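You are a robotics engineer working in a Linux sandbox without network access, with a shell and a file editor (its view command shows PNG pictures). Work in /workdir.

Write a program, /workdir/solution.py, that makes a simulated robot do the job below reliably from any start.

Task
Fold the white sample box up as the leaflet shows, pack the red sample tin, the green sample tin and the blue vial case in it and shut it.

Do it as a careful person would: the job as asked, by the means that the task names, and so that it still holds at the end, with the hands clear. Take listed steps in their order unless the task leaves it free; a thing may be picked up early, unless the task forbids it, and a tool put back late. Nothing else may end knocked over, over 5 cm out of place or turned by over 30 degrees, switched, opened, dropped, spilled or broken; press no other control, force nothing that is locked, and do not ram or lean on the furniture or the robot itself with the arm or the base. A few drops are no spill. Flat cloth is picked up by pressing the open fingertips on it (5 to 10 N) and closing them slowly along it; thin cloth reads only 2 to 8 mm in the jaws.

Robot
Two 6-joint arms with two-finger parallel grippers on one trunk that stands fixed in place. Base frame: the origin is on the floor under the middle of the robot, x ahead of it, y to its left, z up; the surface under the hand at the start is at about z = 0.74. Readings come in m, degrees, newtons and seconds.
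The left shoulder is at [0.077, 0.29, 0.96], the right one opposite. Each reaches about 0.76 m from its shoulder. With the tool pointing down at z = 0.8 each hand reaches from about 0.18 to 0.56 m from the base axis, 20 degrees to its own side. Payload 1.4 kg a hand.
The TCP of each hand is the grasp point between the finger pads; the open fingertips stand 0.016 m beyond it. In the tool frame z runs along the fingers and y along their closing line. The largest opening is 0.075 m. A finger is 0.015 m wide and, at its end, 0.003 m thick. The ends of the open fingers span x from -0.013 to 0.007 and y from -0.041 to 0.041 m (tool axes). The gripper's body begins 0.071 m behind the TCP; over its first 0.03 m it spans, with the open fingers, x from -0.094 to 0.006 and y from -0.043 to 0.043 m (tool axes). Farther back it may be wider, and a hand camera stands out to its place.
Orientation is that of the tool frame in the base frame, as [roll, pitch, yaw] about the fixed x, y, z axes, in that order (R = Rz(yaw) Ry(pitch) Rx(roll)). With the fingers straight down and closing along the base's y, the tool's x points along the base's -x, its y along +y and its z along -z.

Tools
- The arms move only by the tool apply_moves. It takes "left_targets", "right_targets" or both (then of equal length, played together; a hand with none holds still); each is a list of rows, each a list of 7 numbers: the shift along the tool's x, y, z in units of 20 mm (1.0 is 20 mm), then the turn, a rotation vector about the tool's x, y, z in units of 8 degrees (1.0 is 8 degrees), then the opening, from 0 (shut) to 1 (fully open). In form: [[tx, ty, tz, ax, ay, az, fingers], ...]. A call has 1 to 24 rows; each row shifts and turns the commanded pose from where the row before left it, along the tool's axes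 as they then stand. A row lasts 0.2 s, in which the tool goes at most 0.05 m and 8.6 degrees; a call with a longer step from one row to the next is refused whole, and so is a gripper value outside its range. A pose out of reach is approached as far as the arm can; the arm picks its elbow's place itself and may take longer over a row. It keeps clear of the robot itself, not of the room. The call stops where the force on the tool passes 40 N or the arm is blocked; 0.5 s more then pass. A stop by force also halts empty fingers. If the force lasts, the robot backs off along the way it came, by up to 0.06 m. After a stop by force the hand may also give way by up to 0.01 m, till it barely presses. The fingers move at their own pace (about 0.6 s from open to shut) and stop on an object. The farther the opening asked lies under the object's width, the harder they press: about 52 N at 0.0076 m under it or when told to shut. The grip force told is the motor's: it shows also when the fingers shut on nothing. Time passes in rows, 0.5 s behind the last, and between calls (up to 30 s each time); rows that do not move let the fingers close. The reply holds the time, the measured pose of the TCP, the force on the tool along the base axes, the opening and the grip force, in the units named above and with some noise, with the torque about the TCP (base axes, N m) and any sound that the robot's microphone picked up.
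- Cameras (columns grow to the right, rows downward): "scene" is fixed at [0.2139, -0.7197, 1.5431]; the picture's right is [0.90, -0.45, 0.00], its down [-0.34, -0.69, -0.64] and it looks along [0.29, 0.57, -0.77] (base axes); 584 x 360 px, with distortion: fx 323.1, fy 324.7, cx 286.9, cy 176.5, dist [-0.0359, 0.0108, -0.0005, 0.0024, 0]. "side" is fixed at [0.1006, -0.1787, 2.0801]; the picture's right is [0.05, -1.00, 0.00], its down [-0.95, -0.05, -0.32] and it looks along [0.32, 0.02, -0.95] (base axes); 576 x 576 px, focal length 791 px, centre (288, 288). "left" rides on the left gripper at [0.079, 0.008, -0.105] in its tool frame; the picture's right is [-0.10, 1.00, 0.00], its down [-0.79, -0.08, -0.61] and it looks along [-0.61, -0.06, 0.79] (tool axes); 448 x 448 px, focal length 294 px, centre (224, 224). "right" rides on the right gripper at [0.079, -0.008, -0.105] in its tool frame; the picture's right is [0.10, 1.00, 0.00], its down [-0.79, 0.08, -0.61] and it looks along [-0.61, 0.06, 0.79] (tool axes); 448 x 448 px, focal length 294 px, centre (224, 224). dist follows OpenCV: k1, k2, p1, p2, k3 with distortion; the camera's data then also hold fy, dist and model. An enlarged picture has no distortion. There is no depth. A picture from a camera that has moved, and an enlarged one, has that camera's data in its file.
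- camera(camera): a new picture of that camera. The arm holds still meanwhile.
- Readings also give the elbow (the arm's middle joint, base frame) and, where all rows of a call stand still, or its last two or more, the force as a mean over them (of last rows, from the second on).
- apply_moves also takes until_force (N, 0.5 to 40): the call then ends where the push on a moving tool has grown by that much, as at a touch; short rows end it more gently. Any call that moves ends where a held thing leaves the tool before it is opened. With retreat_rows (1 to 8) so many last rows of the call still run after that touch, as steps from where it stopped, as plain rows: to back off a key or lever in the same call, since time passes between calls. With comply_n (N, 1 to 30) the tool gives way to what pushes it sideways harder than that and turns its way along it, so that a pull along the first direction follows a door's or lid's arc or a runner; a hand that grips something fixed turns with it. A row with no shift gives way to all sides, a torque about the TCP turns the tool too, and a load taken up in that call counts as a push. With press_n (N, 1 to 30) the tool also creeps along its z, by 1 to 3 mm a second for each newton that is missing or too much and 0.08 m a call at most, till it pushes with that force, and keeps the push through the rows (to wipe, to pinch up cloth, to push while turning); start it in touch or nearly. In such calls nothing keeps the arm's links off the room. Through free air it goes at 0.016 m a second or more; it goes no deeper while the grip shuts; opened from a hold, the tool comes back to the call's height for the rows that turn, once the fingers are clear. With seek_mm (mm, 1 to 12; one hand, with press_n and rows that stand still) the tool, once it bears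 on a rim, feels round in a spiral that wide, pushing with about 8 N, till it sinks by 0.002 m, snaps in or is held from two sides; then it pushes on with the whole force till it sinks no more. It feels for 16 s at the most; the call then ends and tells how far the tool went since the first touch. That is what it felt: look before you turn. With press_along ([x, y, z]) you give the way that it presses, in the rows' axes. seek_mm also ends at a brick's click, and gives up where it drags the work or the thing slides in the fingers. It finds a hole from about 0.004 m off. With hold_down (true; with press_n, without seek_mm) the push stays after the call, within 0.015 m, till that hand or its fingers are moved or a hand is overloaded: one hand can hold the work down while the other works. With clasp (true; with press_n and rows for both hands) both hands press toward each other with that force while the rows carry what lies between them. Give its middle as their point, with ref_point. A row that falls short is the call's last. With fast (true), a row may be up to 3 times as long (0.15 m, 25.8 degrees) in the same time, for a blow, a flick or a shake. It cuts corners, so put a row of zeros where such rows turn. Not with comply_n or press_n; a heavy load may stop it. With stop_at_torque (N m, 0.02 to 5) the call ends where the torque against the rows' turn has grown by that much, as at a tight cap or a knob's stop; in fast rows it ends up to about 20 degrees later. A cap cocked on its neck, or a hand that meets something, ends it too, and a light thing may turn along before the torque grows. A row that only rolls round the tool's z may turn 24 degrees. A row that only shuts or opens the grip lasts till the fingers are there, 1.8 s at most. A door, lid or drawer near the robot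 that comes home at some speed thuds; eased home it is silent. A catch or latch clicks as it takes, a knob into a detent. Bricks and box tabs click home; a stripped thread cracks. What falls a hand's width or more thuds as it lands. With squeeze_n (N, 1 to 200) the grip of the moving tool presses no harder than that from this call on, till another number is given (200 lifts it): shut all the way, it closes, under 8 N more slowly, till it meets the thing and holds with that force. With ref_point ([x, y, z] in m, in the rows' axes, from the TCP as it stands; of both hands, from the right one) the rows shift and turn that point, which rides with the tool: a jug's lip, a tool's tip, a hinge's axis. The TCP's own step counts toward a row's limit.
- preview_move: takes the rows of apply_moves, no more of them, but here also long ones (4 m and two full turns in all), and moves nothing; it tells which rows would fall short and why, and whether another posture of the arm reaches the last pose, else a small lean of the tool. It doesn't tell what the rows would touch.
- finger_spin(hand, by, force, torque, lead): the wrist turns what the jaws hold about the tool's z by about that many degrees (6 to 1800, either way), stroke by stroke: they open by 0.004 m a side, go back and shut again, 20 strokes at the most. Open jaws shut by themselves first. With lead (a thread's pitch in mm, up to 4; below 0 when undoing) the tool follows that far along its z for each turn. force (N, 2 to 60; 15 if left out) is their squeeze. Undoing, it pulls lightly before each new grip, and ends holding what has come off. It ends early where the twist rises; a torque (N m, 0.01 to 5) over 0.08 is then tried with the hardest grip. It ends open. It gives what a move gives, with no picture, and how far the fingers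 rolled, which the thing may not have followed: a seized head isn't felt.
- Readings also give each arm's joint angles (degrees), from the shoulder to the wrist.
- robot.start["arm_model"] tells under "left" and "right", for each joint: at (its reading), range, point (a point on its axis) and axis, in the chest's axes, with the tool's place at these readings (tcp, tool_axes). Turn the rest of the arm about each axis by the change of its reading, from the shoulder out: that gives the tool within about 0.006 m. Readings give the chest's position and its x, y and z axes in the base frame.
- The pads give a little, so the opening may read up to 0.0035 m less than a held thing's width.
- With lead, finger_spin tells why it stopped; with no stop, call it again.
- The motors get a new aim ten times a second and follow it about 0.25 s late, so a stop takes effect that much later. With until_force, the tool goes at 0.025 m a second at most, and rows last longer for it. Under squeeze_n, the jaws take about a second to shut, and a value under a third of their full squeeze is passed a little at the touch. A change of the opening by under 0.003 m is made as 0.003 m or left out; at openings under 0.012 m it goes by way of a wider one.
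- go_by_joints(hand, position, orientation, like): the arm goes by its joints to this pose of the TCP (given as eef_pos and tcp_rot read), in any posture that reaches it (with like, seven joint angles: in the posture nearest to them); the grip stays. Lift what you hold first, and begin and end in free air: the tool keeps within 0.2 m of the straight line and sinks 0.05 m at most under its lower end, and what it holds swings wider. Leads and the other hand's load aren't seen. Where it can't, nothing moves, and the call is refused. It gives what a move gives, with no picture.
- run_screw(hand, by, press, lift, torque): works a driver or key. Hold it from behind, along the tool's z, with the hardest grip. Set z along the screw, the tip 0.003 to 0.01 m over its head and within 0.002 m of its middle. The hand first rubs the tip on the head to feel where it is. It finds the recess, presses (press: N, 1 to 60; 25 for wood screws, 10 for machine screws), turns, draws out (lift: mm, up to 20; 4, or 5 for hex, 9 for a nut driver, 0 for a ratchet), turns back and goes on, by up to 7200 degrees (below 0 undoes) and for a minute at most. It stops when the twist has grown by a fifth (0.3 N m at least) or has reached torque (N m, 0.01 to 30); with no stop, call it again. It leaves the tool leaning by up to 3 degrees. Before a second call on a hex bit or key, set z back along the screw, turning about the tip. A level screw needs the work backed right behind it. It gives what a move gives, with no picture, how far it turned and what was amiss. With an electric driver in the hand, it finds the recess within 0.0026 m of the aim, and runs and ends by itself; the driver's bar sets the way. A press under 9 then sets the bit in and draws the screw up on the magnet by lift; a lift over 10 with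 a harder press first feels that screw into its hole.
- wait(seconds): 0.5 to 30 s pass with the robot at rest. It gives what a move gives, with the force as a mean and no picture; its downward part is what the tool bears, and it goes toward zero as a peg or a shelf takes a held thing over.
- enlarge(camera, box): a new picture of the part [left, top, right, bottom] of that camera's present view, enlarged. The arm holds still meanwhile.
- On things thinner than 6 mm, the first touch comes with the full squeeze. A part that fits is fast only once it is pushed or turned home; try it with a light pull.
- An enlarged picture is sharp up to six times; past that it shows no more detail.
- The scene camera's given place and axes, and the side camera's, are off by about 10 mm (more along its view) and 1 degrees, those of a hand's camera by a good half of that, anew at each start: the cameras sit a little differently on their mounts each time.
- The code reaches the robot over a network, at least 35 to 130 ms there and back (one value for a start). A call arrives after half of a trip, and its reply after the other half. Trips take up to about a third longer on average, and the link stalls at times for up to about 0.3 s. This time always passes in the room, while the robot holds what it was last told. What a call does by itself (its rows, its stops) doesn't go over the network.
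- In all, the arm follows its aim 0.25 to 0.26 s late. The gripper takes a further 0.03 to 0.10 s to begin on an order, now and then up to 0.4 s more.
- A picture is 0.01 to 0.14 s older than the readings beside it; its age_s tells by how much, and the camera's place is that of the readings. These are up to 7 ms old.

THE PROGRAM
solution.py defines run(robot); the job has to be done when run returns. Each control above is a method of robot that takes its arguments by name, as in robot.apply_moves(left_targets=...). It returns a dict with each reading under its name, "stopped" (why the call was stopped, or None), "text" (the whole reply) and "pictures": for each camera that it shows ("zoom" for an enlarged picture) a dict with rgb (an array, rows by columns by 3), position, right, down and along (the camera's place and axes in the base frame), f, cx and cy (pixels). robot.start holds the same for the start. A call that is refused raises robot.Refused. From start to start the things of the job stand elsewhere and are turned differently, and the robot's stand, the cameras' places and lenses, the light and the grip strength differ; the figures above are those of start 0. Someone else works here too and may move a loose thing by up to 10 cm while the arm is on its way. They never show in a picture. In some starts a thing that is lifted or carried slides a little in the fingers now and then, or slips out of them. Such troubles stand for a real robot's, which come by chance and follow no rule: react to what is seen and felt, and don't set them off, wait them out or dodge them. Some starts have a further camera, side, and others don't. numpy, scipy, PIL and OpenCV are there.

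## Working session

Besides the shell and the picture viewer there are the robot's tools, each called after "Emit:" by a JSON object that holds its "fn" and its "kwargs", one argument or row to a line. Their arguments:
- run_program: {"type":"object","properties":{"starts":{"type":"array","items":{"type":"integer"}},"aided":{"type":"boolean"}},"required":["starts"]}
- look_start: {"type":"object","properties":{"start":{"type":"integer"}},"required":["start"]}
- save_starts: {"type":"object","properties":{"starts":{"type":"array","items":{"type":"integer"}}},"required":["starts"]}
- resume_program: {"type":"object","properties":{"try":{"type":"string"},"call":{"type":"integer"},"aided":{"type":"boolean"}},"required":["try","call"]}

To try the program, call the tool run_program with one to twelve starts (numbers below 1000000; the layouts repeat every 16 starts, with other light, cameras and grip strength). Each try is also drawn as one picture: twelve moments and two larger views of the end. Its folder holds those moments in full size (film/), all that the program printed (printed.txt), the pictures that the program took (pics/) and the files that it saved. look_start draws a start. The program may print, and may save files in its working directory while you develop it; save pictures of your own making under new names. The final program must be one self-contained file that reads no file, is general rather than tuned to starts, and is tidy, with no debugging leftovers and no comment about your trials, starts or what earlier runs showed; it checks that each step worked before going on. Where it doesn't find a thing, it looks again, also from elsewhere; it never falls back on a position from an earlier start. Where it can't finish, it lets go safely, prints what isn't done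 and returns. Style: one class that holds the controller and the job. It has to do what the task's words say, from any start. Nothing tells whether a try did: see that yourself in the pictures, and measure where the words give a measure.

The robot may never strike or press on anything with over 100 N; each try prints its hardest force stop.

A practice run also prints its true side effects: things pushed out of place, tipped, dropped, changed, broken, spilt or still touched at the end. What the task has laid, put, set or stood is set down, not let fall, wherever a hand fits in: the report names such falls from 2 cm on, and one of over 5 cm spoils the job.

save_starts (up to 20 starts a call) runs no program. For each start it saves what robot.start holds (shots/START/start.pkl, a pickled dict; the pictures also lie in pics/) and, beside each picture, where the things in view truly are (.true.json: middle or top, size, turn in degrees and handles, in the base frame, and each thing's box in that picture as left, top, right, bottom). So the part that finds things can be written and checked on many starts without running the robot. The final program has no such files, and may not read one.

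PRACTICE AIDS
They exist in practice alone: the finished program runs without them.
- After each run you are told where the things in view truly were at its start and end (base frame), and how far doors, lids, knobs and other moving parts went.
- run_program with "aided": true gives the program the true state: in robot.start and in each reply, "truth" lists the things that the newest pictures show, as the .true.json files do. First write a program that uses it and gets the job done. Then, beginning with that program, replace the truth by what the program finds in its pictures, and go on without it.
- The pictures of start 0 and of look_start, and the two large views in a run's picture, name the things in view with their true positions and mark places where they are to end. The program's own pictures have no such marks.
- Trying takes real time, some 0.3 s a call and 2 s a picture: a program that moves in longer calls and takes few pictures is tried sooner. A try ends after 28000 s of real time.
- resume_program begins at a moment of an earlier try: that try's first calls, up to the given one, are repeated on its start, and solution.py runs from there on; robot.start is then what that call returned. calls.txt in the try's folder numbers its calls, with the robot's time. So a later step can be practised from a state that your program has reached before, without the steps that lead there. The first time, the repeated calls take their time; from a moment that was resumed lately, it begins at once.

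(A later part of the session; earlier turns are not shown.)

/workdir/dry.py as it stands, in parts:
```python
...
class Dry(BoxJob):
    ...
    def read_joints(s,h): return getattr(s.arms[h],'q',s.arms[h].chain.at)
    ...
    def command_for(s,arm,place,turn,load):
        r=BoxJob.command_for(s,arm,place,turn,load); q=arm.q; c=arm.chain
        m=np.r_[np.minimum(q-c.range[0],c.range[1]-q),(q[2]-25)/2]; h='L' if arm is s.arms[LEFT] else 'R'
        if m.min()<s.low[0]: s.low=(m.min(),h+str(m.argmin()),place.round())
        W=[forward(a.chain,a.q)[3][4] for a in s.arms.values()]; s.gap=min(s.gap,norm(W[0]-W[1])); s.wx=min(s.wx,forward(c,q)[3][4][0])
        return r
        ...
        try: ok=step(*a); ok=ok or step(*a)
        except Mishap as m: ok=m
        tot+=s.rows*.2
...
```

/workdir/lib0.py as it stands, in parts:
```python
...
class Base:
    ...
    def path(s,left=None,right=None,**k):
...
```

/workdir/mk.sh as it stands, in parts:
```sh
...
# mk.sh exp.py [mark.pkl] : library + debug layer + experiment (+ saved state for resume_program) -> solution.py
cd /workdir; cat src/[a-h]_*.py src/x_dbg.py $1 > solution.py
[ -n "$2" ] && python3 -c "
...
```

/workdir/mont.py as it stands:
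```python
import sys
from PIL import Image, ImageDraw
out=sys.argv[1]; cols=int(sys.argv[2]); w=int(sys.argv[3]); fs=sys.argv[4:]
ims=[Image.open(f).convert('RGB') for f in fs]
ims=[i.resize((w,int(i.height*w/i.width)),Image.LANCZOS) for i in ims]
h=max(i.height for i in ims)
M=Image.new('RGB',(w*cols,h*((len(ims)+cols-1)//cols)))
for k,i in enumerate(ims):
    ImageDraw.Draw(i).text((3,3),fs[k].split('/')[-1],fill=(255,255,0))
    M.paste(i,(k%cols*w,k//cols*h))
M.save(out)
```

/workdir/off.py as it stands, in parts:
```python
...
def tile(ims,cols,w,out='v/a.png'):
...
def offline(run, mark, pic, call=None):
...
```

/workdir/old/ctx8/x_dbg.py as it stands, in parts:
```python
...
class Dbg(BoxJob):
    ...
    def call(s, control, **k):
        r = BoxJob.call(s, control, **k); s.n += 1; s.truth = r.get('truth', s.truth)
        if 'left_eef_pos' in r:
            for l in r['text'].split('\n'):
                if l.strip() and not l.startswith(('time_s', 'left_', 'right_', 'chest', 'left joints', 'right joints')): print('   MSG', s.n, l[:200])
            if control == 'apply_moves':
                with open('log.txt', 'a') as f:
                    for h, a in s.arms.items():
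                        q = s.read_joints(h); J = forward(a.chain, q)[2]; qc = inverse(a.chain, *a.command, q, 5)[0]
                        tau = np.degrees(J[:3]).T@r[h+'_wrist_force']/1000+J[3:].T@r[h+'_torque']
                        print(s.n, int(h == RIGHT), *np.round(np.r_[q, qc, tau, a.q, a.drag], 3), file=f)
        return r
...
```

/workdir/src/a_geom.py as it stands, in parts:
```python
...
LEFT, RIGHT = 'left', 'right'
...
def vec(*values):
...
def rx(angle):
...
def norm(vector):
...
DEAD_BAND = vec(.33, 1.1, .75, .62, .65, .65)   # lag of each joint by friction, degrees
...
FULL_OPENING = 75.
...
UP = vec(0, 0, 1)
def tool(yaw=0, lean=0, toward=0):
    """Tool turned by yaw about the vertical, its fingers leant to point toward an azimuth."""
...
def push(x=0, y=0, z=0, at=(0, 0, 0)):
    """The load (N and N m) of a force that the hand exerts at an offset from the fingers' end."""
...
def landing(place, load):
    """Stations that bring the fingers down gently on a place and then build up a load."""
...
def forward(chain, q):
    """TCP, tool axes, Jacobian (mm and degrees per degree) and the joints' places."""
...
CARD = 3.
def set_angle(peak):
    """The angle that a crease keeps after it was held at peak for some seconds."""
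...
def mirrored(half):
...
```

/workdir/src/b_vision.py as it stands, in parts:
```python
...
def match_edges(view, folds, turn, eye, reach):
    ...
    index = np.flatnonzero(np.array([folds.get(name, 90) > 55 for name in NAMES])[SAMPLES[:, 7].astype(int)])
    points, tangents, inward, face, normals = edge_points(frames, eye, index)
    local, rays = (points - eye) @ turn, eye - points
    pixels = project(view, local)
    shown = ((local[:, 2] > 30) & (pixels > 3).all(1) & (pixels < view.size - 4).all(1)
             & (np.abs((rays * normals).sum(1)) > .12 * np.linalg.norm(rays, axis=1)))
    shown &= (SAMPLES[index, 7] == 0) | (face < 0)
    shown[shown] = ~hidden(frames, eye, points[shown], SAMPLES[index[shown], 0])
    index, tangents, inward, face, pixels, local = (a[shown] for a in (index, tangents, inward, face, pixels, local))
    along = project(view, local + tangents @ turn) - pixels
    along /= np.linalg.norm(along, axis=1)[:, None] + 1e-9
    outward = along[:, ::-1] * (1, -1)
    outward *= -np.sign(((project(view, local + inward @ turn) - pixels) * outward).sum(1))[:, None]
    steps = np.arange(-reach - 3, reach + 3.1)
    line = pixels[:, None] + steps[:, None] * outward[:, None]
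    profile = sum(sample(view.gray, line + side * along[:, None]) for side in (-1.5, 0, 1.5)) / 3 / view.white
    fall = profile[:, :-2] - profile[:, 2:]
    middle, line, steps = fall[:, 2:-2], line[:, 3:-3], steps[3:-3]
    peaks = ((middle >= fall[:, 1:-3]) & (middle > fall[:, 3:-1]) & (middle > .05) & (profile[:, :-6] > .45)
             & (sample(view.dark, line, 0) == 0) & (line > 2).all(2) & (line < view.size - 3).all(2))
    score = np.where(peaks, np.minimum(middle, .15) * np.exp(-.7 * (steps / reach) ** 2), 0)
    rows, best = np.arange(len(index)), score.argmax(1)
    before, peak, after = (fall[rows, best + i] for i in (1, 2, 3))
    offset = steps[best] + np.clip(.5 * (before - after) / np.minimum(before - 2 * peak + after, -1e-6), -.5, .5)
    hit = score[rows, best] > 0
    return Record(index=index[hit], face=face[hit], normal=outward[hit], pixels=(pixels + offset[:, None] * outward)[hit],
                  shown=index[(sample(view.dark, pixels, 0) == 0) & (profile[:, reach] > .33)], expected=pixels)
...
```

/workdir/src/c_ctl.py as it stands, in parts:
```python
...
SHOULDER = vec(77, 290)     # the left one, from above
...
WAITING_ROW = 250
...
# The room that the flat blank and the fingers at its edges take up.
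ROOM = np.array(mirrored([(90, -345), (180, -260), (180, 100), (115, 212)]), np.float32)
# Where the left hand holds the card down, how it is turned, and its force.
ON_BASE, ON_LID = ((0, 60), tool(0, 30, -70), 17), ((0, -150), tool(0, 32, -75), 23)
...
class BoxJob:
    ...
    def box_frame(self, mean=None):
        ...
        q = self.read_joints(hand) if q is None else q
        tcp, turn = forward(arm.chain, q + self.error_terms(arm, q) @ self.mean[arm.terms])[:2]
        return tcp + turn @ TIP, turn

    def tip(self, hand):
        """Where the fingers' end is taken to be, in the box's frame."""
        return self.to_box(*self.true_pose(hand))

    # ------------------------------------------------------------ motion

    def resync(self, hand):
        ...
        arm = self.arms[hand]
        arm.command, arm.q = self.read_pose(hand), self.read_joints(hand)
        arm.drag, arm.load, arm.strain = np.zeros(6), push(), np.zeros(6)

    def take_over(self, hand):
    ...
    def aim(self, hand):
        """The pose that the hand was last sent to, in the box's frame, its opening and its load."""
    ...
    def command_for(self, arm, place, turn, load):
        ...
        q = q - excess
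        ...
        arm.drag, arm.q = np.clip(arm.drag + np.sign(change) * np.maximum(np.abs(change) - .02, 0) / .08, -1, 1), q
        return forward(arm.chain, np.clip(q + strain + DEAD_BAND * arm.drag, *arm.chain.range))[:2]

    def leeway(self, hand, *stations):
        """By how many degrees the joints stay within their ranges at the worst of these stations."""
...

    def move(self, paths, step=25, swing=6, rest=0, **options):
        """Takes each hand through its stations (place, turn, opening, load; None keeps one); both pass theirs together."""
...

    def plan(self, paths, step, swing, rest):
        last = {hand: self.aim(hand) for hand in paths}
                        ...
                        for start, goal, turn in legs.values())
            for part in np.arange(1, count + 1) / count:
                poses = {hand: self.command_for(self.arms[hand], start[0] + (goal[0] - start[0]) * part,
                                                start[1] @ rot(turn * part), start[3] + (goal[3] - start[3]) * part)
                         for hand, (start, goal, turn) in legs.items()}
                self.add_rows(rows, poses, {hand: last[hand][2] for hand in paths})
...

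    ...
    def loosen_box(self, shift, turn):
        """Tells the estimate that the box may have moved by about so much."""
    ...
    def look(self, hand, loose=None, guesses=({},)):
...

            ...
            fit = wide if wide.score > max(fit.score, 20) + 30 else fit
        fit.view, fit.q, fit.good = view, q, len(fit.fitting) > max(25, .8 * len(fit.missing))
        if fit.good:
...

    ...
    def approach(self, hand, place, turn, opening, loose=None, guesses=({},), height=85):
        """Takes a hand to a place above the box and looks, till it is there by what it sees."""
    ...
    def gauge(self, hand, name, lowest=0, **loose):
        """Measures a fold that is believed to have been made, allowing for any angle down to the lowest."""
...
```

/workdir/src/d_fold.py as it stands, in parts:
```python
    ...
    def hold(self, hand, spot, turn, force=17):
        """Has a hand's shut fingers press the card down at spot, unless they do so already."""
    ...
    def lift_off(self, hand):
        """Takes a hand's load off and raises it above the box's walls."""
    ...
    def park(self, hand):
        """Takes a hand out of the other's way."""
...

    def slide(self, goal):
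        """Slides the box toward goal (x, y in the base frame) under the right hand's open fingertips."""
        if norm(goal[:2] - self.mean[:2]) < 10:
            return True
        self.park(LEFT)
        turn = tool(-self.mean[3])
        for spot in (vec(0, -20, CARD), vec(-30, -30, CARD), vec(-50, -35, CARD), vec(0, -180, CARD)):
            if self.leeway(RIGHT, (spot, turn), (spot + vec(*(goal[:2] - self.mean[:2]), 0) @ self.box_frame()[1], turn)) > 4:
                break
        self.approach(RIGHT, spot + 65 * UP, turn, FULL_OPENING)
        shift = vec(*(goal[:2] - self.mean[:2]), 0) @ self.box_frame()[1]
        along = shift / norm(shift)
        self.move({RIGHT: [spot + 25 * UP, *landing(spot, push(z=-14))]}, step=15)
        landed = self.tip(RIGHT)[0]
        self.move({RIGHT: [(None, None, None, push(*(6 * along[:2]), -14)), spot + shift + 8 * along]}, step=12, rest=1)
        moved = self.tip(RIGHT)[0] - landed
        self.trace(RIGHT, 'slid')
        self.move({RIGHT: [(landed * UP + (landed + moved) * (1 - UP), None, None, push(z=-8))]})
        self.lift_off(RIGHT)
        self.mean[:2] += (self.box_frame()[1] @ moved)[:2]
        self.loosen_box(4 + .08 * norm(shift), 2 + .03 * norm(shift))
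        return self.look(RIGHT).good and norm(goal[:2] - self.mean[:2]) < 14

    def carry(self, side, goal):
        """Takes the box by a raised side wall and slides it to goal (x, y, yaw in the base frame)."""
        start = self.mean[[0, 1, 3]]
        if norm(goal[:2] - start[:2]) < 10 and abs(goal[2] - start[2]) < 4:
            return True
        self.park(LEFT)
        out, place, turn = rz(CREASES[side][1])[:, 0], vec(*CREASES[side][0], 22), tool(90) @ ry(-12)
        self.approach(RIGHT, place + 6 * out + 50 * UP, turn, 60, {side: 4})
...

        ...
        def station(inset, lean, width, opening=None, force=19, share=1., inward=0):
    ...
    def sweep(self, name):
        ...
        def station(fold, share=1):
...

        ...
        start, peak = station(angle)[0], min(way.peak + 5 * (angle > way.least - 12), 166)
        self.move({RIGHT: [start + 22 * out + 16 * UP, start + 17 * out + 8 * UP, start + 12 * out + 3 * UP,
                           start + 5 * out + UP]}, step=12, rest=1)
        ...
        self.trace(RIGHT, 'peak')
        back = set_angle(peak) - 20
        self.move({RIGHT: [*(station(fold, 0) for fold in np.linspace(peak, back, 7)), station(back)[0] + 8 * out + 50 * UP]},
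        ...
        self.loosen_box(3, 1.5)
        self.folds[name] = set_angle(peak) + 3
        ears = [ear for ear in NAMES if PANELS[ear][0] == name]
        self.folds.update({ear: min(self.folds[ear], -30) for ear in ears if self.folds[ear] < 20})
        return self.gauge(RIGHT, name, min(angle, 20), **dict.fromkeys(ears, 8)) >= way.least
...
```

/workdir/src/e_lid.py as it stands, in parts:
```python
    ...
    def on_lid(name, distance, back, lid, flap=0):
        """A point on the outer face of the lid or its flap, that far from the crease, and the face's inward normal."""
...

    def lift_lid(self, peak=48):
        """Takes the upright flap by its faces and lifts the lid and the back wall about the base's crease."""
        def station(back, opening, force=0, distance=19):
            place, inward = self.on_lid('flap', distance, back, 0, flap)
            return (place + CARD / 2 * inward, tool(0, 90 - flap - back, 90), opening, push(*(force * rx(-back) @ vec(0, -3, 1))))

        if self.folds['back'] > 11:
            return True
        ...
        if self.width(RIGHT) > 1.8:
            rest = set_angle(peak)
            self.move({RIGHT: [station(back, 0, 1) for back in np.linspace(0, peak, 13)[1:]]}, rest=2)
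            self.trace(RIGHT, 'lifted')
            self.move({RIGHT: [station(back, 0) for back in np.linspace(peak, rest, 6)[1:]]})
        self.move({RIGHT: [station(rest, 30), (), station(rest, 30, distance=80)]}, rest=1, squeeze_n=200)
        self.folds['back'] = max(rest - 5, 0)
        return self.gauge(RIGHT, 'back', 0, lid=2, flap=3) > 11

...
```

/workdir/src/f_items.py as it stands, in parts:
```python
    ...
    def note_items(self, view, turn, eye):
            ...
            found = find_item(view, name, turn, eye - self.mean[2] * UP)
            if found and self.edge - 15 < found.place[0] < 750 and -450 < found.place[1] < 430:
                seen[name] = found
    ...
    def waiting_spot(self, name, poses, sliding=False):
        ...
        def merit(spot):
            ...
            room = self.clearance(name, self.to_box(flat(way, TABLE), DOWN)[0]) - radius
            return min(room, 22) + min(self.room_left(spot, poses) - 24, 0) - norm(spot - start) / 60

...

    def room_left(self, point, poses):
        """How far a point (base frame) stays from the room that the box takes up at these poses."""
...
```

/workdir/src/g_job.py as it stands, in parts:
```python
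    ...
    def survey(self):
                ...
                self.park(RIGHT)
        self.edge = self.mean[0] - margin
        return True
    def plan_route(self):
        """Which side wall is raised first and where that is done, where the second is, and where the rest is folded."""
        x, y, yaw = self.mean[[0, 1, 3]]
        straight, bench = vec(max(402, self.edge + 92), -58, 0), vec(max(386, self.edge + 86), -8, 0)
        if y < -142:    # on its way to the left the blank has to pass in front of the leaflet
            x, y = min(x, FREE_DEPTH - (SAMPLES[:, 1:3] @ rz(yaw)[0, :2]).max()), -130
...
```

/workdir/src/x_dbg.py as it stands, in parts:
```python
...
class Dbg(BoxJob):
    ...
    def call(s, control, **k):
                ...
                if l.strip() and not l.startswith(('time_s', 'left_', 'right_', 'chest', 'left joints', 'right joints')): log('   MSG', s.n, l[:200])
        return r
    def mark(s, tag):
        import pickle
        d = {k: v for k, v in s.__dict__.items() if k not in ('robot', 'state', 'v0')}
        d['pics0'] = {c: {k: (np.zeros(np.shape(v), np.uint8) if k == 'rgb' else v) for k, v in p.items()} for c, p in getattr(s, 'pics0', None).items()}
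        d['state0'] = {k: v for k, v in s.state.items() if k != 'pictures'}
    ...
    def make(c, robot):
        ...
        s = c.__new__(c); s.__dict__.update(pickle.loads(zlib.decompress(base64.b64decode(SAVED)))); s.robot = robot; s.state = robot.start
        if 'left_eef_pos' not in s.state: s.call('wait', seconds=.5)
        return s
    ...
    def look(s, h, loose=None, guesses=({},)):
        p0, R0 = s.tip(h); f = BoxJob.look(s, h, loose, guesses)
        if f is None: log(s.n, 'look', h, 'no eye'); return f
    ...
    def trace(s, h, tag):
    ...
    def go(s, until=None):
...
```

```bash
cd /workdir && cat > lg.sh <<'E'
#!/bin/bash
# lg.sh run from to : compact log lines
awk -v a=$2 -v b=$3 '/^MARK/{if($4>=a&&$4<=b)print; next} {n=($1=="=="||$1=="MSG")?$2:$1; if(n+0>=a&&n+0<=b)print}' runs/$1/dbg.txt | sed 's/  */ /g; s/\[ /[/g; s/ | d.*//' | cut -c1-${4:-190}
E
chmod +x lg.sh; ./lg.sh 065_start3 0 125 230 | grep -v "^MARK"; echo; ./lg.sh 065_start3 215 240| grep -v "^MARK"; ./lg.sh 065_start3 355 391 | grep -v "^MARK"; python3 mont.py v/a.png 3 520 runs/065_start15/fit253.jpg runs/065_start15/fit270.jpg runs/065_start15/fit272.jpg runs/065_start3/fit360.jpg runs/065_start3/fit368.jpg runs/065_start3/fit376.jpg
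```

```text
== 2 t=2 find the blank
7 look r ok 164 - 0 dp [-5.8 5.2 -0.1] dr [1.1 1. 0.9] 
10 look l ok 330 - 1 dp [-4. -1.5 -0.1] dr [-0.1 -2.5 2.3] 
== 10 t=14 find the items
12 items r [378. 69.7 -0.9] y2 m0.4 T[377. 67. -0.5 139. 0. ]; g [396.4 223.7 -4.7] y2 m0.7 T[390. 223. -0.5 59. 0. ]; b [567.3 100.8 -14.2] y109 m1.7 T[557. 104. -0.5 110. 0. ];
edge 278.14593367326665 route ('far side', array([407. , -130. , -12.3]), array([402., -58., 0.]), array([386., -8., 0.]))
== 12 t=18 move the green sample tin out of the way
14 items g [396.8 224.5 -3. ] y4 m0.4 T[390. 223. -0.5 59. 0. ];
16 picked l [-160.8 431.8 -1.3] e [0.3 -1.1 -2.3] r [-0.5 -0.4 -0.1] F [0.5 -1. 6.2] w 47.4 g 36
19 set down l [-169.4 458.5 -0.8] e [-1.2 1. -1.8] r [0.4 -0.1 -0.1] F [1.9 -1.3 5.5] w 47.4 g 35
22 items g [392.4 250. -4.4] y1 m0.5 T[388. 250. -0.5 55. 0. ];
== 22 t=35 move the red sample tin out of the way
24 items r [382.7 69.6 0.5] y2 m0.3 T[377. 67. -0.5 139. 0. ]; b [572.4 103. -8.6] y109 m1.0 T[557. 104. -0.5 110. 0. ];
26 picked l [-139.5 278.4 -0.4] e [2.4 -0.1 -1.4] r [-0.3 -0.7 0. ] F [-0.5 0.1 5.6] w 0.0 g 11
== 28 t=48 move the red sample tin out of the way
30 items r [331.5 11.6 0.6] y2 m0.2 T[327. 9. -0.5 140. 0. ]; b [571.1 100.9 -8.9] y109 m1.0 T[557. 104. -0.5 110. 0. ];
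32 items r [332.8 11.8 0.7] y2 m0.2 T[327. 9. -0.5 140. 0. ]; b [539.5 81.9 0. ] y171 m6.9 T[557. 104. -0.5 110. 0. ];
34 picked l [-176.7 210.7 0. ] e [1.8 -0.7 -1. ] r [-0.2 -0.7 -0.1] F [-2.2 0.3 6. ] w 47.7 g 36
37 set down l [-98.9 475.6 -0.8] e [-1.1 2.9 -1.8] r [0.2 -0.2 0.2] F [-3.9 -0. 5.2] w 47.7 g 36
40 items r [465.6 251.5 -1.3] y0 m0.3 T[460. 252. -0.5 138. 0. ]; g [401. 250.5 0. ] y167 m3.9 T[388. 250. -0.5 55. 0. ]; b [570.9 84.5 -18.3] y117 m2.9 T[557. 104. -0.5 110. 0. ];
== 40 t=68 move the blue vial case out of the way
42 items b [568.8 107.8 -3.5] y109 m0.6 T[557. 104. -0.5 110. 0. ];
44 items b [566.9 105.3 -3.6] y109 m0.5 T[557. 104. -0.5 110. 0. ];
45 on item l [27.3 355.1 19.5] e [-3.5 2.5 -1.6] r [0.6 0.6 0.3] F [0.1 0.7 11.4] w 0.0 g 42
46 drawn l [-149.5 464.2 16.8] e [-11.6 0.1 -4.2] r [0.3 2.4 0.4] F [5.2 -2.1 8.5] w 0.0 g 41
50 items r [441.7 304.9 -2.2] y0 m0.8 T[436. 307. -0.5 82. 0. ]; g [361.2 266. -4.3] y177 m0.7 T[357. 264. -0.5 92. 0. ]; b [415.2 249.1 -4.4] y107 m0.6 T[411. 248. -0.5 110. 0. ];
== 50 t=87 draw the blank near
53 look r ok 140 - 0 dp [0.7 -0.2 -0.1] dr [-0.1 -0.1 -0.1] 
55 slid r [-65.5 -33.4 -0.7] e [-4. -0.6 -3.7] r [-0.1 0.8 -0.5] F [7.7 0.1 11.5] w 74.9 g 0
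58 look r ok 135 - 0 dp [-18.6 -4.3 0.2] dr [0. -0.1 -0.5] 
== 58 t=102 slide the blank to the left
60 look r ok 135 - 3 dp [-1.1 -0.1 -0.6] dr [-0.1 0.1 0.2] 
62 slid r [-24.7 91.4 0.4] e [5.6 4.3 -2.6] r [0.9 -0.5 0. ] F [-0.7 -8.3 14.9] w 74.9 g 0
65 look r ok 187 - 0 dp [-2.6 47.3 0.1] dr [-0.1 -0.1 -2.7] 
== 65 t=114 slide the blank to the left
67 look r ok 129 - 6 dp [-4.4 0.8 -0.3] dr [0. 0.4 0.1] 
69 slid r [-4.4 27.4 1. ] e [4.2 -0.7 -2. ] r [0.6 -0.3 -0.5] F [-0.4 -7.5 13.2] w 74.9 g 0
72 look r ok 152 - 0 dp [-1.3 21.4 0.2] dr [-0.1 -0.1 -0.5] 
== 72 t=125 slide the blank to the left
74 look r ok 136 - 3 dp [-1. 0.5 -0.3] dr [-0. 0. 0.1] 
76 slid r [-5.2 4.8 1.1] e [2.6 2.8 -1.9] r [0.8 -0.2 -0.3] F [-0.4 -7.5 13. ] w 74.9 g 0
79 look r ok 147 - 0 dp [-1.9 13.2 -0.1] dr [-0.1 -0. -0.5] 
== 79 t=134 raise the far side
81 look r ok 214 - 1 dp [-0. -2. 0.6] dr [-0.1 0.4 0.1] fs=1(39, 0)
85 bite far side 54 0 -2 r [107.2 -43.4 -1.6] e [-5.7 1.6 -4. ] r [0.4 1.7 -0.1] F [2.2 0.6 19.7] w 46.4 g 7
87 roll r [96.2 -45.7 19.9] e [-6.3 -0.7 -1.1] r [0.6 0.5 -0.9] F [-2.8 -0. 19.4] w 44.2 g 12 fs=57
89 look r ok 213 - 1 dp [-10.8 -1.8 -0.2] dr [-0. 0.2 -0.3] fs=27(35, 0)
93 look l ok 220 - 1 dp [-7.3 0.9 -1.3] dr [0.1 0.3 0.1] 
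96 look r ok 54 - 1 dp [-2.8 0.7 -1.2] dr [0.2 0.6 -0. ] fs=26(33, 0)
97 low r [141.8 -47.8 6.1] e [-2.5 -3.1 -7. ] r [-0.1 1.1 -0.3] F [6.6 1.4 -1.1] w 0.0 g 46 fs=25
99 peak r [59.5 -52.3 16.5] e [6.5 -7.5 -6.2] r [-1.6 -2.1 -0.1] F [7.4 0.3 11.7] w 0.0 g 46 fbe=-25 ffe=-25 fs=145
101 look r ok 73 - 12 dp [3.3 4.4 -0.2] dr [-0.1 -0.2 1.6] fs=84(34, 1) ffe=-30(0, 0) fbe=-10(22, 3)
== 101 t=188 raise the far side fbe=-10 ffe=-10 fs=84
103 look r ok 71 - 9 dp [0.6 -0.5 -0.2] dr [-0.1 -0.1 -0.1] fs=83(34, 1)
104 low r [106.3 -48.3 37. ] e [-0.3 -3.3 -4.3] r [-0.1 1. -0.3] F [6.4 1.1 -1.3] w 0.0 g 46 fbe=-10 ffe=-10 fs=84
106 peak r [50.9 -47.8 12.5] e [-0.1 -2.8 -6.5] r [-1.1 -0.4 0.3] F [4.2 -0.1 11.7] w 0.0 g 46 fbe=-73 ffe=-73 fs=159
108 look r ok 69 - 14 dp [-0.5 0.5 0.3] dr [0. -0. 0.1] fs=93(33, 2) ffe=-30(0, 0) fbe=-39(10, 10)
== 108 t=205 set the box straight fbe=-39 ffe=-39 fs=93
112 look r ok 159 - 38 dp [1.7 -3. -0.1] dr [0. 0.2 -0.1] fs=94(24, 0)
113 gripped r [85.8 -47.6 17.1] e [-0.7 -2.6 -4.9] r [-0.5 0.4 -0.4] F [4.7 2. 0.1] w 3.5 g 0 fbe=-39 ffe=-38
116 look r ok 137 - 26 dp [-2.5 -1. -0.4] dr [-0.2 0.1 0.1] fs=88(0, 0)
== 116 t=222 break the crease of the near side fbe=-39 ffe=-38
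118 look r ok 155 - 0 dp [2.7 1.4 -1.3] dr [-0.4 0.1 -0.2] ns=1(13, 0)
122 bite near side 46 16 -2 r [-110.9 -41.8 1.4] e [1.9 -6.3 -0.5] r [-0.9 -0.8 -0.2] F [-4. -0.6 13.1] w 46.7 g 7 fbe=-38
124 roll r [-98.3 -39. 17.8] e [6.6 -4. -1.1] r [-0.7 -1.6 1.4] F [-4.7 -0.9 20.7] w 44.5 g 11 fbe=-38 ns=48

215 low r [-140.9 -34.8 11.8] e [0.5 0.2 1.1] r [-0.1 -0. 0. ] F [-2.6 -3.8 2.1] w 0.0 g 44 fbe=-38 ffe=-38 inner=20 ns=21 nw=22
217 peak r [-48.8 -36.6 16.7] e [3.8 -1.6 -4.9] r [-0.1 -0.2 0.3] F [-7.5 -1.1 11.6] w 0.0 g 45 fbe=-38 ffe=-38 inner=20 nbe=-74 nfe=-74 ns=160
219 look r ok 68 - 52 dp [-0.3 -0.4 0.1] dr [0. -0.1 -0.2] ns=92(17, 9) nfe=-30(0, 0) nbe=-30(0, 15)
== 219 t=446 raise the far side fbe=-38 ffe=-38 inner=20 nbe=-39 nfe=-39 ns=92 nw=22
== 219 t=446 slide the box toward the left hand fbe=-38 ffe=-38 inner=20 nbe=-39 nfe=-39 ns=92 nw=22
223 look r ok 108 - 2 dp [-0.9 -1.2 0.1] dr [-0. 0.1 0.3] 
225 slid r [-13. 41.2 3.2] e [7. -0.6 0.2] r [0.8 -0.7 -0.3] F [0.1 -8.9 14. ] w 74.9 g 0 fbe=-38 ffe=-38 inner=20 nbe=-39 nfe=-39
228 look r ok 108 - 2 dp [-1.4 23.1 -0.3] dr [-0.2 0.1 -1.4] 
== 228 t=466 slide the box toward the left hand fbe=-38 ffe=-38 inner=20 nbe=-39 nfe=-39
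230 look r ok 111 - 14 dp [-0.6 -0.3 -0.3] dr [0. 0.1 0.1] 
232 slid r [-4.7 0.7 2.9] e [4. -1.4 -0.1] r [0.6 0. -0.1] F [-1.2 -8.8 14.3] w 74.9 g 0 fbe=-38 ffe=-38 inner=20 nbe=-39 nfe=-39
235 look r ok 110 - 13 dp [-1.4 9.7 0.4] dr [0.2 -0. -0.3] 
== 235 t=475 fold in the far back ear fbe=-38 ffe=-38 inner=20 nbe=-39 nfe=-39
238 look l ok 141 - 24 dp [-0.5 2.7 0. ] dr [-0. -0. -0.1] 
356 look r ok 66 - 8 dp [-0.4 -0.7 0.6] dr [-0. -0.1 -0. ] flap=69(0, 0)
== 356 t=763 raise the lid fw=96 flap=68 nbe=93 nw=96 top=88
360 look l BAD 95 - 131 dp [0. -0. 0.1] dr [-0. -0. 0.] 
== 360 t=770 MISHAP the box is not where it was flap=68 inner=91 nbe=93 top=88
== 366 t=779 raise the lid flap=68 inner=91 nbe=93 top=88
368 look l BAD 92 - 127 dp [0. -0. 0.1] dr [-0. 0. 0.] 
== 368 t=781 MISHAP the box is not where it was flap=68 inner=91 nbe=93 top=88
== 374 t=790 raise the lid flap=68 inner=91 nbe=93 top=88
376 look l BAD 98 - 125 dp [0. -0. 0.1] dr [-0. 0. 0.] 
== 376 t=791 MISHAP the box is not where it was flap=68 inner=91 nbe=93 top=88
== 382 t=800 raise the lid flap=68 inner=91 nbe=93 top=88
385 look l BAD 88 - 135 dp [0. -0. 0.1] dr [-0. 0. 0.] 
== 385 t=803 MISHAP the box is not where it was flap=68 inner=91 nbe=93 top=88
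```

View /workdir/v/a.png

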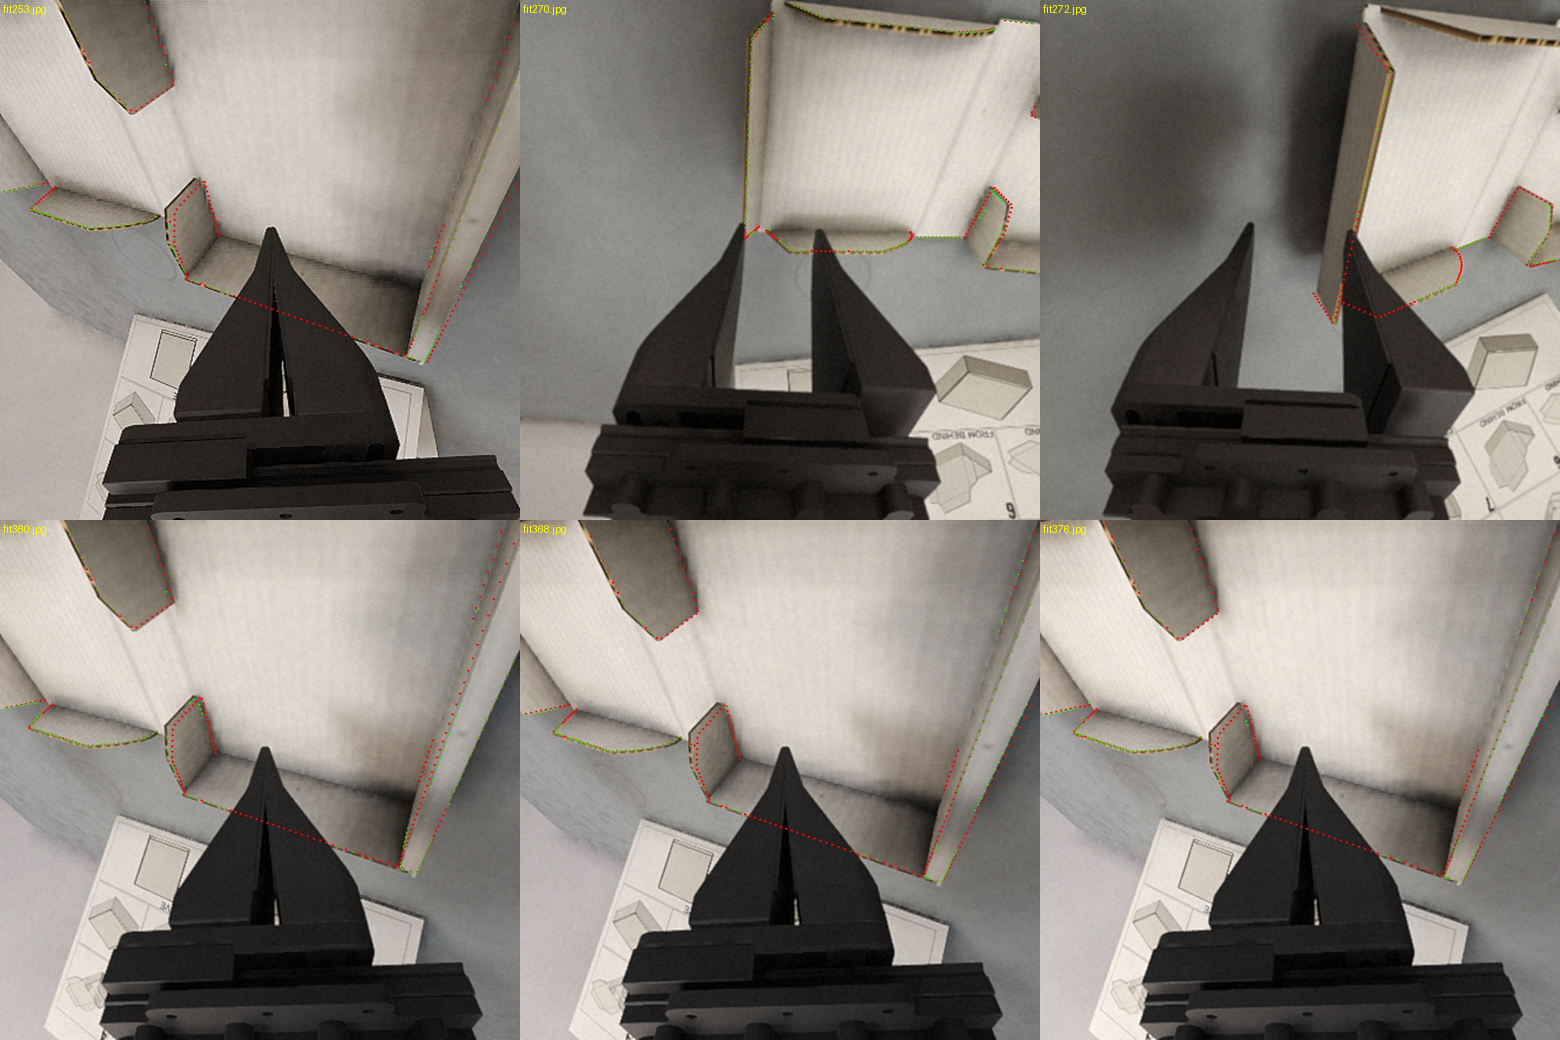

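```bash
cd /workdir && ls runs/065_start15/pics | tail -8; sed -n '250,256p' runs/065_start15/calls.txt | cut -c1-200; python3 - <<'E'
def sub(f,a,b,n=1):
    s=open(f).read(); assert s.count(a)>=1,(f,a); open(f,'w').write(s.replace(a,b) if n==0 else s.replace(a,b,n))
open('ed.py','w').write('''def sub(f,a,b,n=1):
    f='/workdir/'+f; s=open(f).read(); assert s.count(a)>=1,(f,a); assert n==0 or s.count(a)==1,('twice',f,a); open(f,'w').write(s.replace(a,b))
def between(f,a,b,new):
    f='/workdir/'+f; s=open(f).read(); i=s.index(a); j=s.index(b,i) if b else len(s); open(f,'w').write(s[:i]+new+s[j:])
''')
sub('src/b_vision.py',"index, tangents, inward, face, pixels, local = (a[shown] for a in (index, tangents, inward, face, pixels, local))",
"""raised = np.abs(normals[shown, 2:]) < .8     # such a panel may be in the shade, and darker than what lies behind it
    index, tangents, inward, face, pixels, local = (a[shown] for a in (index, tangents, inward, face, pixels, local))""")
sub('src/b_vision.py',"""    middle, line, steps = fall""","""    fall = np.maximum(fall, -.5 * fall * raised)
    middle, line, steps = fall""")
sub('src/b_vision.py',"(profile[:, :-6] > .45)","(profile[:, :-6] > .45 - .17 * raised)")
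E
cat > /tmp/t.py <<'E'
exec(open('/workdir/off.py').read())
def log(*a): print(*a)
ims=[]
for run,mark,pic,loose in (('065_start15',25,253,{}),('065_start15',25,272,{'flap':3}),('065_start3',25,360,{}),('065_start15',22,202,{'near wing':4}),('065_start3',15,219,{'near side':5}),('065_start15',20,166,{})):
    f=glob.glob(f'runs/{run}/pics/{pic}_*.png')
    if not f: print('no',pic); continue
    s,h=offline(run,mark,os.path.basename(f[0])); s.n=900+len(ims)
    if pic==272: s.folds['back']=10
    s.look(h,loose); ims.append(cv2.imread(f'fit{s.n}.jpg')); os.remove(f'fit{s.n}.jpg')
tile(ims,3,520)
E
python3 /tmp/t.py
```

```text
308_right.json
308_right.png
315_right.json
315_right.png
317_right.json
317_right.png
326_left.json
326_left.png
250 562.9 s apply_moves
251 565.3 s apply_moves
252 567.9 s apply_moves
253 568.0 s camera
254 571.8 s apply_moves
255 572.8 s apply_moves
256 573.6 s go_by_joints
no 253Traceback (most recent call last):
  File "/tmp/t.py", line 7, in <module>
    s,h=offline(run,mark,os.path.basename(f[0])); s.n=900+len(ims)
        ~~~~~~~^^^^^^^^^^^^^^^^^^^^^^^^^^^^^^^^^
  File "<string>", line 25, in offline
KeyError: 'right.png'
```

```bash
cd /workdir && ls runs/065_start15/pics | grep png | tr '\n' ' ' | cut -c1-400; echo; grep -c camera runs/065_start15/calls.txt; ls runs/065_start15/pics | grep -c png; cat >> off.py <<'E'
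def picfor(run,n):
    "the picture file that camera call n gave"
    c=[int(l.split()[0]) for l in open(f'runs/{run}/calls.txt') if l.split()[-1] in('camera','enlarge')]
    f=sorted(os.path.basename(x) for x in glob.glob(f'runs/{run}/pics/*.png') if not os.path.basename(x).startswith('000'))
    return f[c.index(n)-len(c)]
E
sed -i "s/f=glob.glob(f'runs.{run}.pics.{pic}_\*.png')/f=[picfor(run,pic)]/; s/os.path.basename(f\[0\]))/f[0].split('.')[0])/; s/,('065_start15',20,166,{})//" /tmp/t.py; python3 /tmp/t.py
```

```text
000_left.png 000_right.png 000_scene.png 000_side.png 003_side.png 004_scene.png 008_right.png 012_left.png 014_left.png 018_right.png 029_right.png 034_left.png 038_right.png 045_right.png 048_right.png 055_right.png 061_right.png 066_right.png 068_right.png 078_right.png 081_right.png 091_right.png 093_right.png 103_right.png 106_right.png 115_right.png 120_left.png 129_left.png 132_left.png 136

62
66
900 look l ok 117 - 101 dp [-1.8 -0.6  0. ] dr [-0.1  0.  -0.2] 
901 look r ok 90 - 37 dp [ 1.5 -0.4  0.7] dr [ 0.3 -0.1  0.3] flap=70(36, 3)
902 look l ok 119 - 109 dp [-2.1  0.2 -0.4] dr [-0.   0.3  0.4] 
903 look r ok 161 - 16 dp [ 1.3  0.6 -0.4] dr [-0.2  0.   0.2] nw=25(47, 0)
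904 look r ok 84 - 32 dp [-0.1 -0.1 -0.1] dr [0. 0. 0.] ns=92(26, 0)
```

```bash
cd /workdir && python3 - <<'E'
from ed import *
sub('src/c_ctl.py','max(25, .8 * len(fit.missing))','max(25, .6 * len(fit.missing))')
sub('src/c_ctl.py','arm.drag, arm.load, arm.strain = np.zeros(6), push(), np.zeros(6)','arm.drag, arm.strain, arm.trim, arm.load = np.zeros(6), np.zeros(6), np.zeros(6), push()')
sub('src/c_ctl.py','q + strain + DEAD_BAND * arm.drag, *arm','q + strain + DEAD_BAND * arm.drag + arm.trim, *arm')
between('src/c_ctl.py','    def move(self','        heard = ','''    def move(self, paths, step=25, swing=6, rest=0, mend=None, **options):
        """Takes each hand through its stations (place, turn, opening, load; None keeps one); both pass theirs together.

        With mend, that share of the joints' present lag is added to the commands; without it, such additions fade.
        """
        before = {hand: Record(**vars(arm)) for hand, arm in self.arms.items()}
        for hand in paths:
            arm = self.arms[hand]
            arm.trim = arm.trim + (mend or 0) * np.clip(arm.q - self.read_joints(hand), -5, 5)
        try:
            rows = self.plan(paths, step, swing, rest, .6 if mend is None else 1)
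        except Mishap:
            for hand, arm in before.items():
                vars(self.arms[hand]).update(vars(arm))
            raise
''')
sub('src/c_ctl.py','def plan(self, paths, step, swing, rest):','def plan(self, paths, step, swing, rest, fading):')
sub('src/c_ctl.py','''            for part in np.arange(1, count + 1) / count:
''','''            for part in np.arange(1, count + 1) / count:
                for hand in paths:
                    self.arms[hand].trim = self.arms[hand].trim * fading
''')
sub('src/c_ctl.py','''    # ------------------------------------------------------------ motion
''','''    def lag(self, hand):
        """From where the fingers' end is to where it was sent."""
        return self.aim(hand)[0] - self.tip(hand)[0]

    # ------------------------------------------------------------ motion
''')
between('src/d_fold.py','        self.move({RIGHT: [start + 22 * out + 16','        back = set_angle(peak) - 20','''        self.move({RIGHT: [start + 22 * out + 20 * UP, start + 18 * out + 11 * UP, start + 15 * out + 7 * UP]}, step=12, rest=1)
        self.trace(RIGHT, 'high')
        self.move({RIGHT: [start + 12 * out + 4 * UP, start + 8 * out + 2 * UP, start + 4 * out + UP]}, step=12, rest=1, mend=.6)
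        self.trace(RIGHT, 'low')
        legs = np.r_[angle, np.linspace(angle + 10, peak, int((peak - angle) / 22) + 2)]
        for first, last in zip(legs, legs[1:]):
            self.move({RIGHT: [station(fold) for fold in np.linspace(first, last, 4)[1:]]}, step=8, mend=.6)
            self.trace(RIGHT, f'leg {last:.0f}')
            if norm(self.lag(RIGHT)) > 22:
                peak = max(first, angle)
                break
        else:
            self.move({RIGHT: [()]}, rest=19, mend=.6)
            self.trace(RIGHT, 'peak')
''')
sub('src/d_fold.py','back = set_angle(peak) - 20','back = max(set_angle(peak) - 20, 10)')
sub('src/d_fold.py','self.folds[name] = set_angle(peak) + 3','self.folds[name] = max(set_angle(peak) + 3, angle)')
sub('src/d_fold.py',"for ear in ears if self.folds[ear] < 20})","for ear in ears if self.folds[ear] < 20 and peak > 145})")
between('src/d_fold.py','    def slide(','    def carry','''    def slide(self, goal):
        """Slides the box toward goal (x, y in the base frame) under the right hand's open fingertips, which slip a little."""
        traction = .7
        for stroke in range(5):
            if norm(goal - self.mean[:2]) < 11:
                return True
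            self.park(LEFT)
            turn, shift = tool(-self.mean[3]), vec(*(goal - self.mean[:2]), 0) @ self.box_frame()[1]
            for spot in (vec(0, -20, CARD), vec(-30, -30, CARD), vec(-50, -35, CARD), vec(0, -180, CARD)):
                if self.leeway(RIGHT, (spot, turn), (spot + shift / traction, turn)) > 4:
                    break
            if stroke == 0:
                self.approach(RIGHT, spot + 65 * UP, turn, FULL_OPENING)
            start, shift = self.mean[:2].copy(), vec(*(goal - self.mean[:2]), 0) @ self.box_frame()[1]
            along = shift / norm(shift)
            self.move({RIGHT: [spot + 65 * UP, spot + 25 * UP, *landing(spot, push(z=-14))]}, step=18)
            landed = self.tip(RIGHT)[0]
            self.move({RIGHT: [(None, None, None, push(*(6 * along[:2]), -14)), spot + shift / traction + 4 * along]}, step=14, rest=1)
            moved = self.tip(RIGHT)[0] - landed
            self.trace(RIGHT, 'slid')
            self.move({RIGHT: [(landed * UP + (landed + moved) * (1 - UP), None, None, push(z=-8))]})
            self.lift_off(RIGHT)
            self.mean[:2] += traction * (self.box_frame()[1] @ moved)[:2]
            self.loosen_box(4 + .15 * norm(shift), 2 + .03 * norm(shift))
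            if not self.look(RIGHT).good:
                break
            traction = np.clip(norm(self.mean[:2] - start) / max(norm(moved), 1), .55, 1)
        return norm(goal - self.mean[:2]) < 11

''')
sub('src/e_lid.py','def lift_lid(self, peak=48)','def lift_lid(self, peak=57)')
sub('src/e_lid.py','''            rest = set_angle(peak)
''','''            rest = set_angle(peak) + 2
''')
sub('src/e_lid.py','''[1:]]}, rest=2)
            self.trace(RIGHT, 'lifted')''','''[1:]]}, rest=8)
            self.trace(RIGHT, 'lifted')''')
sub('src/e_lid.py',"self.folds['back'] = max(rest - 5, 0)","self.folds['back'] = max(rest - 12, 0)")
sub('src/e_lid.py',"if self.folds['back'] > 11:","if self.folds['back'] + self.folds['lid'] > 11:")
sub('src/e_lid.py',"return self.gauge(RIGHT, 'back', 0, lid=2, flap=3) > 11","return self.gauge(RIGHT, 'back', 0, lid=2, flap=3) + self.folds['lid'] > 11")
# waiting spots
sub('src/c_ctl.py',"ROOM = np.array(mirrored([(90, -345), (180, -260), (180, 100), (115, 212)]), np.float32)",
 "ROOM = np.array(mirrored([(90, -345), (180, -260), (180, 0), (150, 20), (150, 150), (100, 205)]), np.float32)")
between('src/f_items.py',"            return min(room, 22)","    def room_left",'''            cost = norm(spot - start) / 60 if sliding else spot[0] / 60 - spot[1] / 30
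            return 3 * min(room - 22, 0) + 3 * min(self.room_left(spot, poses) - radius, 0) - cost

        return max((vec(x, y) for x in np.arange(max(self.edge + 14 + radius, 280), 600, 8) for y in range(WAITING_ROW, 120, -15)
                    if norm(vec(x, y) - SHOULDER) < reach), key=merit)

''')
sub('src/g_job.py','self.edge = self.mean[0] - margin','self.edge = min(self.mean[0] - margin, 320)')
sub('src/f_items.py','if found and self.edge - 15 < found.place[0] < 750','if found and 200 < found.place[0] < 750')
sub('src/g_job.py',"""        x, y, yaw = self.mean[[0, 1, 3]]
""","""        x, y, yaw = self.mean[[0, 1, 3]]
        self.edge = min(self.edge, *(item.place[0] - 30 for item in self.items.values()))
""")
# debugging: dump the inputs of each look
sub('src/x_dbg.py',"        p0, R0 = s.tip(h); f =","""        import pickle
        pickle.dump((h, loose, guesses, {k: v for k, v in s.__dict__.items() if k in ('mean', 'cov', 'folds', 'arms')}, {k: v for k, v in s.state.items() if k != 'pictures'}), open(f'look{s.n+1:03d}.pkl', 'wb'))
        p0, R0 = s.tip(h); f =""")
sub('src/x_dbg.py',"        if 'left_eef_pos' not in s.state:","        for a in s.arms.values(): a.trim = getattr(a, 'trim', np.zeros(6))\n        if 'left_eef_pos' not in s.state:")
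sub('src/x_dbg.py',"        return r\n","""            if control == 'apply_moves':
                with open('joints.txt', 'a') as f:
                    for h, a in s.arms.items():
                        if h+'_targets' in k: print(s.n, int(h == RIGHT), *np.round(np.r_[a.q, s.read_joints(h)-a.q, a.drag, a.strain, a.trim], 3), file=f)
        return r
""")
E
(python3 dry.py 1.5 0 2 3 5 7 8 > /tmp/d1 2>&1 & python3 dry.py 1.5 1 9 10 13 14 11 > /tmp/d2 2>&1; wait); cat /tmp/d1 /tmp/d2 | grep -v "shut the lid.*True\|roll the.*True\|near wing   .*True low 1 ('L3\|total\|break.*True\|front ear.*True" | sed 's/sample //; s/out of.*True/ True/; s/  */ /g; s/low.* wx//' | cut -c1-170
cat > exp/j1.py <<'E'


def run(robot):
    s = Dbg.make(robot)
    s.hold(LEFT, *ON_LID)
    s.approach(RIGHT, vec(-150, -215, 65), tool(80, 16, 80), 0)
    import copy
    for x in (-150, -130, -110):
        o = []
        for T in (tool(80, 16, 80), tool(80, 18, 60), tool(80, 20, 45), tool(80, 15, 0), tool(80, 20, 0), tool(80, 25, 0), tool(80, 32, 0)):
            keep = copy.deepcopy(s.arms)
            rows = s.plan({RIGHT: [(vec(x, -215, 10), T)]}, 40, 8, 0, 1)[RIGHT]; wx = forward(s.arms[RIGHT].chain, s.arms[RIGHT].q)[3][4][0]; s.arms = keep
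            r = s.call('preview_move', right_targets=rows); o.append((round(wx), [v for k, v in r.items() if 'short' in k]))
        print(x, s.mean[0], o)
    s.go(26)
E
./mk.sh exp/j1.py runs/065_start15/mark_22.pkl
```

```text
== layout 0 [ 515. -199.1] -14.0 edge 312
 move the green tin True  377 17s put [351. 250.]
 move the red tin True  434 14s draw [554. 121.]->[527. 205.] lean 10
 draw the blank near True  393 15s [ 409. -199.]
 raise the lid a pose is out of reach  413 14s
 pack the blue vial case True  392 36s draw [654. 147.]->[486. 205.] lean 30 put [432. 3.]
== layout 2 [ 460.1 -202.6] -344.0 edge 312
 move the green tin True  378 17s put [351. 250.]
 raise the lid a pose is out of reach  413 14s
 pack the red tin True  394 34s draw [646. 112.]->[519. 175.] lean 30 put [368. 22.]
 pack the blue vial case True  392 37s draw [637. -30.]->[478. 175.] lean 40 put [432. 3.]
== layout 3 [ 458.4 -235.2] -11.0 edge 262
 move the red tin True  378 17s put [301. 250.]
 move the blue vial case True  384 17s draw [557. 104.]->[492. 250.] lean 10
 raise the lid a pose is out of reach  413 14s
== layout 5 [ 492.5 -259.5] -359.0 edge 262
 move the green tin True  378 17s put [301. 250.]
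 move the red tin True  384 18s put [373. 250.]
 move the blue vial case True  456 17s draw [597. 14.]->[492. 250.] lean 25
 raise the lid a pose is out of reach  413 14s
== layout 7 [459.1 -33.1] -354.0 edge 312
 raise the lid a pose is out of reach  413 14s
 pack the green tin True  391 36s draw [630. 142.]->[519. 175.] lean 25 put [368. -39.]
 pack the blue vial case True  391 37s draw [657. 14.]->[478. 175.] lean 40 put [432. 3.]
== layout 8 [507. -41.4] -331.0 edge 312
 find the blank True  340 11s
 move the red tin True  377 16s put [351. 235.]
 raise the near side a pose is out of reach  403 13s
 raise the lid a pose is out of reach  413 14s
 pack the blue vial case True  392 35s draw [551. 266.]->[494. 250.] lean 10 put [432. 3.]
== layout 1 [412.6 -60. ] -348.0 edge 262
 move the blue vial case True  350 19s put [316. 250.]
 raise the lid a pose is out of reach  413 14s
 pack the red tin True  381 36s draw [609. 261.]->[533. 250.] lean 15 put [355. 22.]
== layout 9 [ 388.9 -339.7] -6.0 edge 212
 move the green tin True  334 17s put [280. 250.]
 move the red tin True  363 16s put [352. 250.]
 move the blue vial case True  435 18s put [440. 250.]
 raise the lid a pose is out of reach  413 14s
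== layout 10 [ 479.9 -111.3] -3.0 edge 212
 find the blank True  321 11s
 move the green tin True  362 16s put [280. 250.]
 move the blue vial case True  363 19s put [368. 250.]
 raise the lid a pose is out of reach  413 14s
 pack the red tin True  381 33s draw [591. 116.]->[512. 160.] lean 15 put [355. 22.]
== layout 13 [ 433.1 -218. ] -30.0 edge 212
 move the red tin True  362 16s put [280. 250.]
 move the green tin True  363 17s put [352. 250.]
 move the blue vial case True  435 19s put [440. 250.]
 raise the lid a pose is out of reach  413 14s
== layout 14 [448.5 -40.7] -21.0 edge 262
 find the blank True  339 11s
 move the green tin True  377 17s put [301. 250.]
 raise the lid a pose is out of reach  413 14s
 pack the blue vial case True  379 35s draw [550. 235.]->[492. 235.] lean 10 put [419. 3.]
== layout 11 [ 468.1 -181.7] -355.0 edge 262
 move the green tin True  378 18s put [301. 250.]
 raise the lid a pose is out of reach  413 14s
 pack the blue vial case True  378 36s draw [623. 126.]->[484. 190.] lean 25 put [419. 3.]resume at call 195
```

```bash
cd /workdir && python3 - <<'E'
from ed import *
sub('src/e_lid.py',"""            place, inward = self.on_lid('flap', distance, back, 0, flap)
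            return (place + CARD / 2 * inward, tool(0, 90 - flap - back, 90), opening, push(*(force * rx(-back) @ vec(0, -3, 1))))
""","""            fold = min(flap, 112 - back)
            place, inward = self.on_lid('flap', distance, back, 0, fold)
            return place + CARD / 2 * inward, tool(0, 90 - fold - back, 90), opening, push(*(force * rx(-back) @ vec(0, -3, 1)))
""")
sub('dry.py',"        r=BoxJob.command_for(s,arm,place,turn,load); q","        s.at=(place.round(),arm.q.round()); r=BoxJob.command_for(s,arm,place,turn,load); q")
sub('dry.py',"except Mishap as m: ok=m","except Mishap as m: ok=f'{m} {s.at} {s.mean[:4]}'")
E
python3 dry.py 1.5 8 | grep -i "raise"
```

```text
  raise the near side                a pose is out of reach (([-107.,  -35.,   17.]), ([ 26.,  65.,  62.,  87.,  68., -93.])) [437.3 -41.3 740.   29. ] low 1 ('R3', ([-108.,  -35.,   16.])) gap 390 wx 403 13s
```

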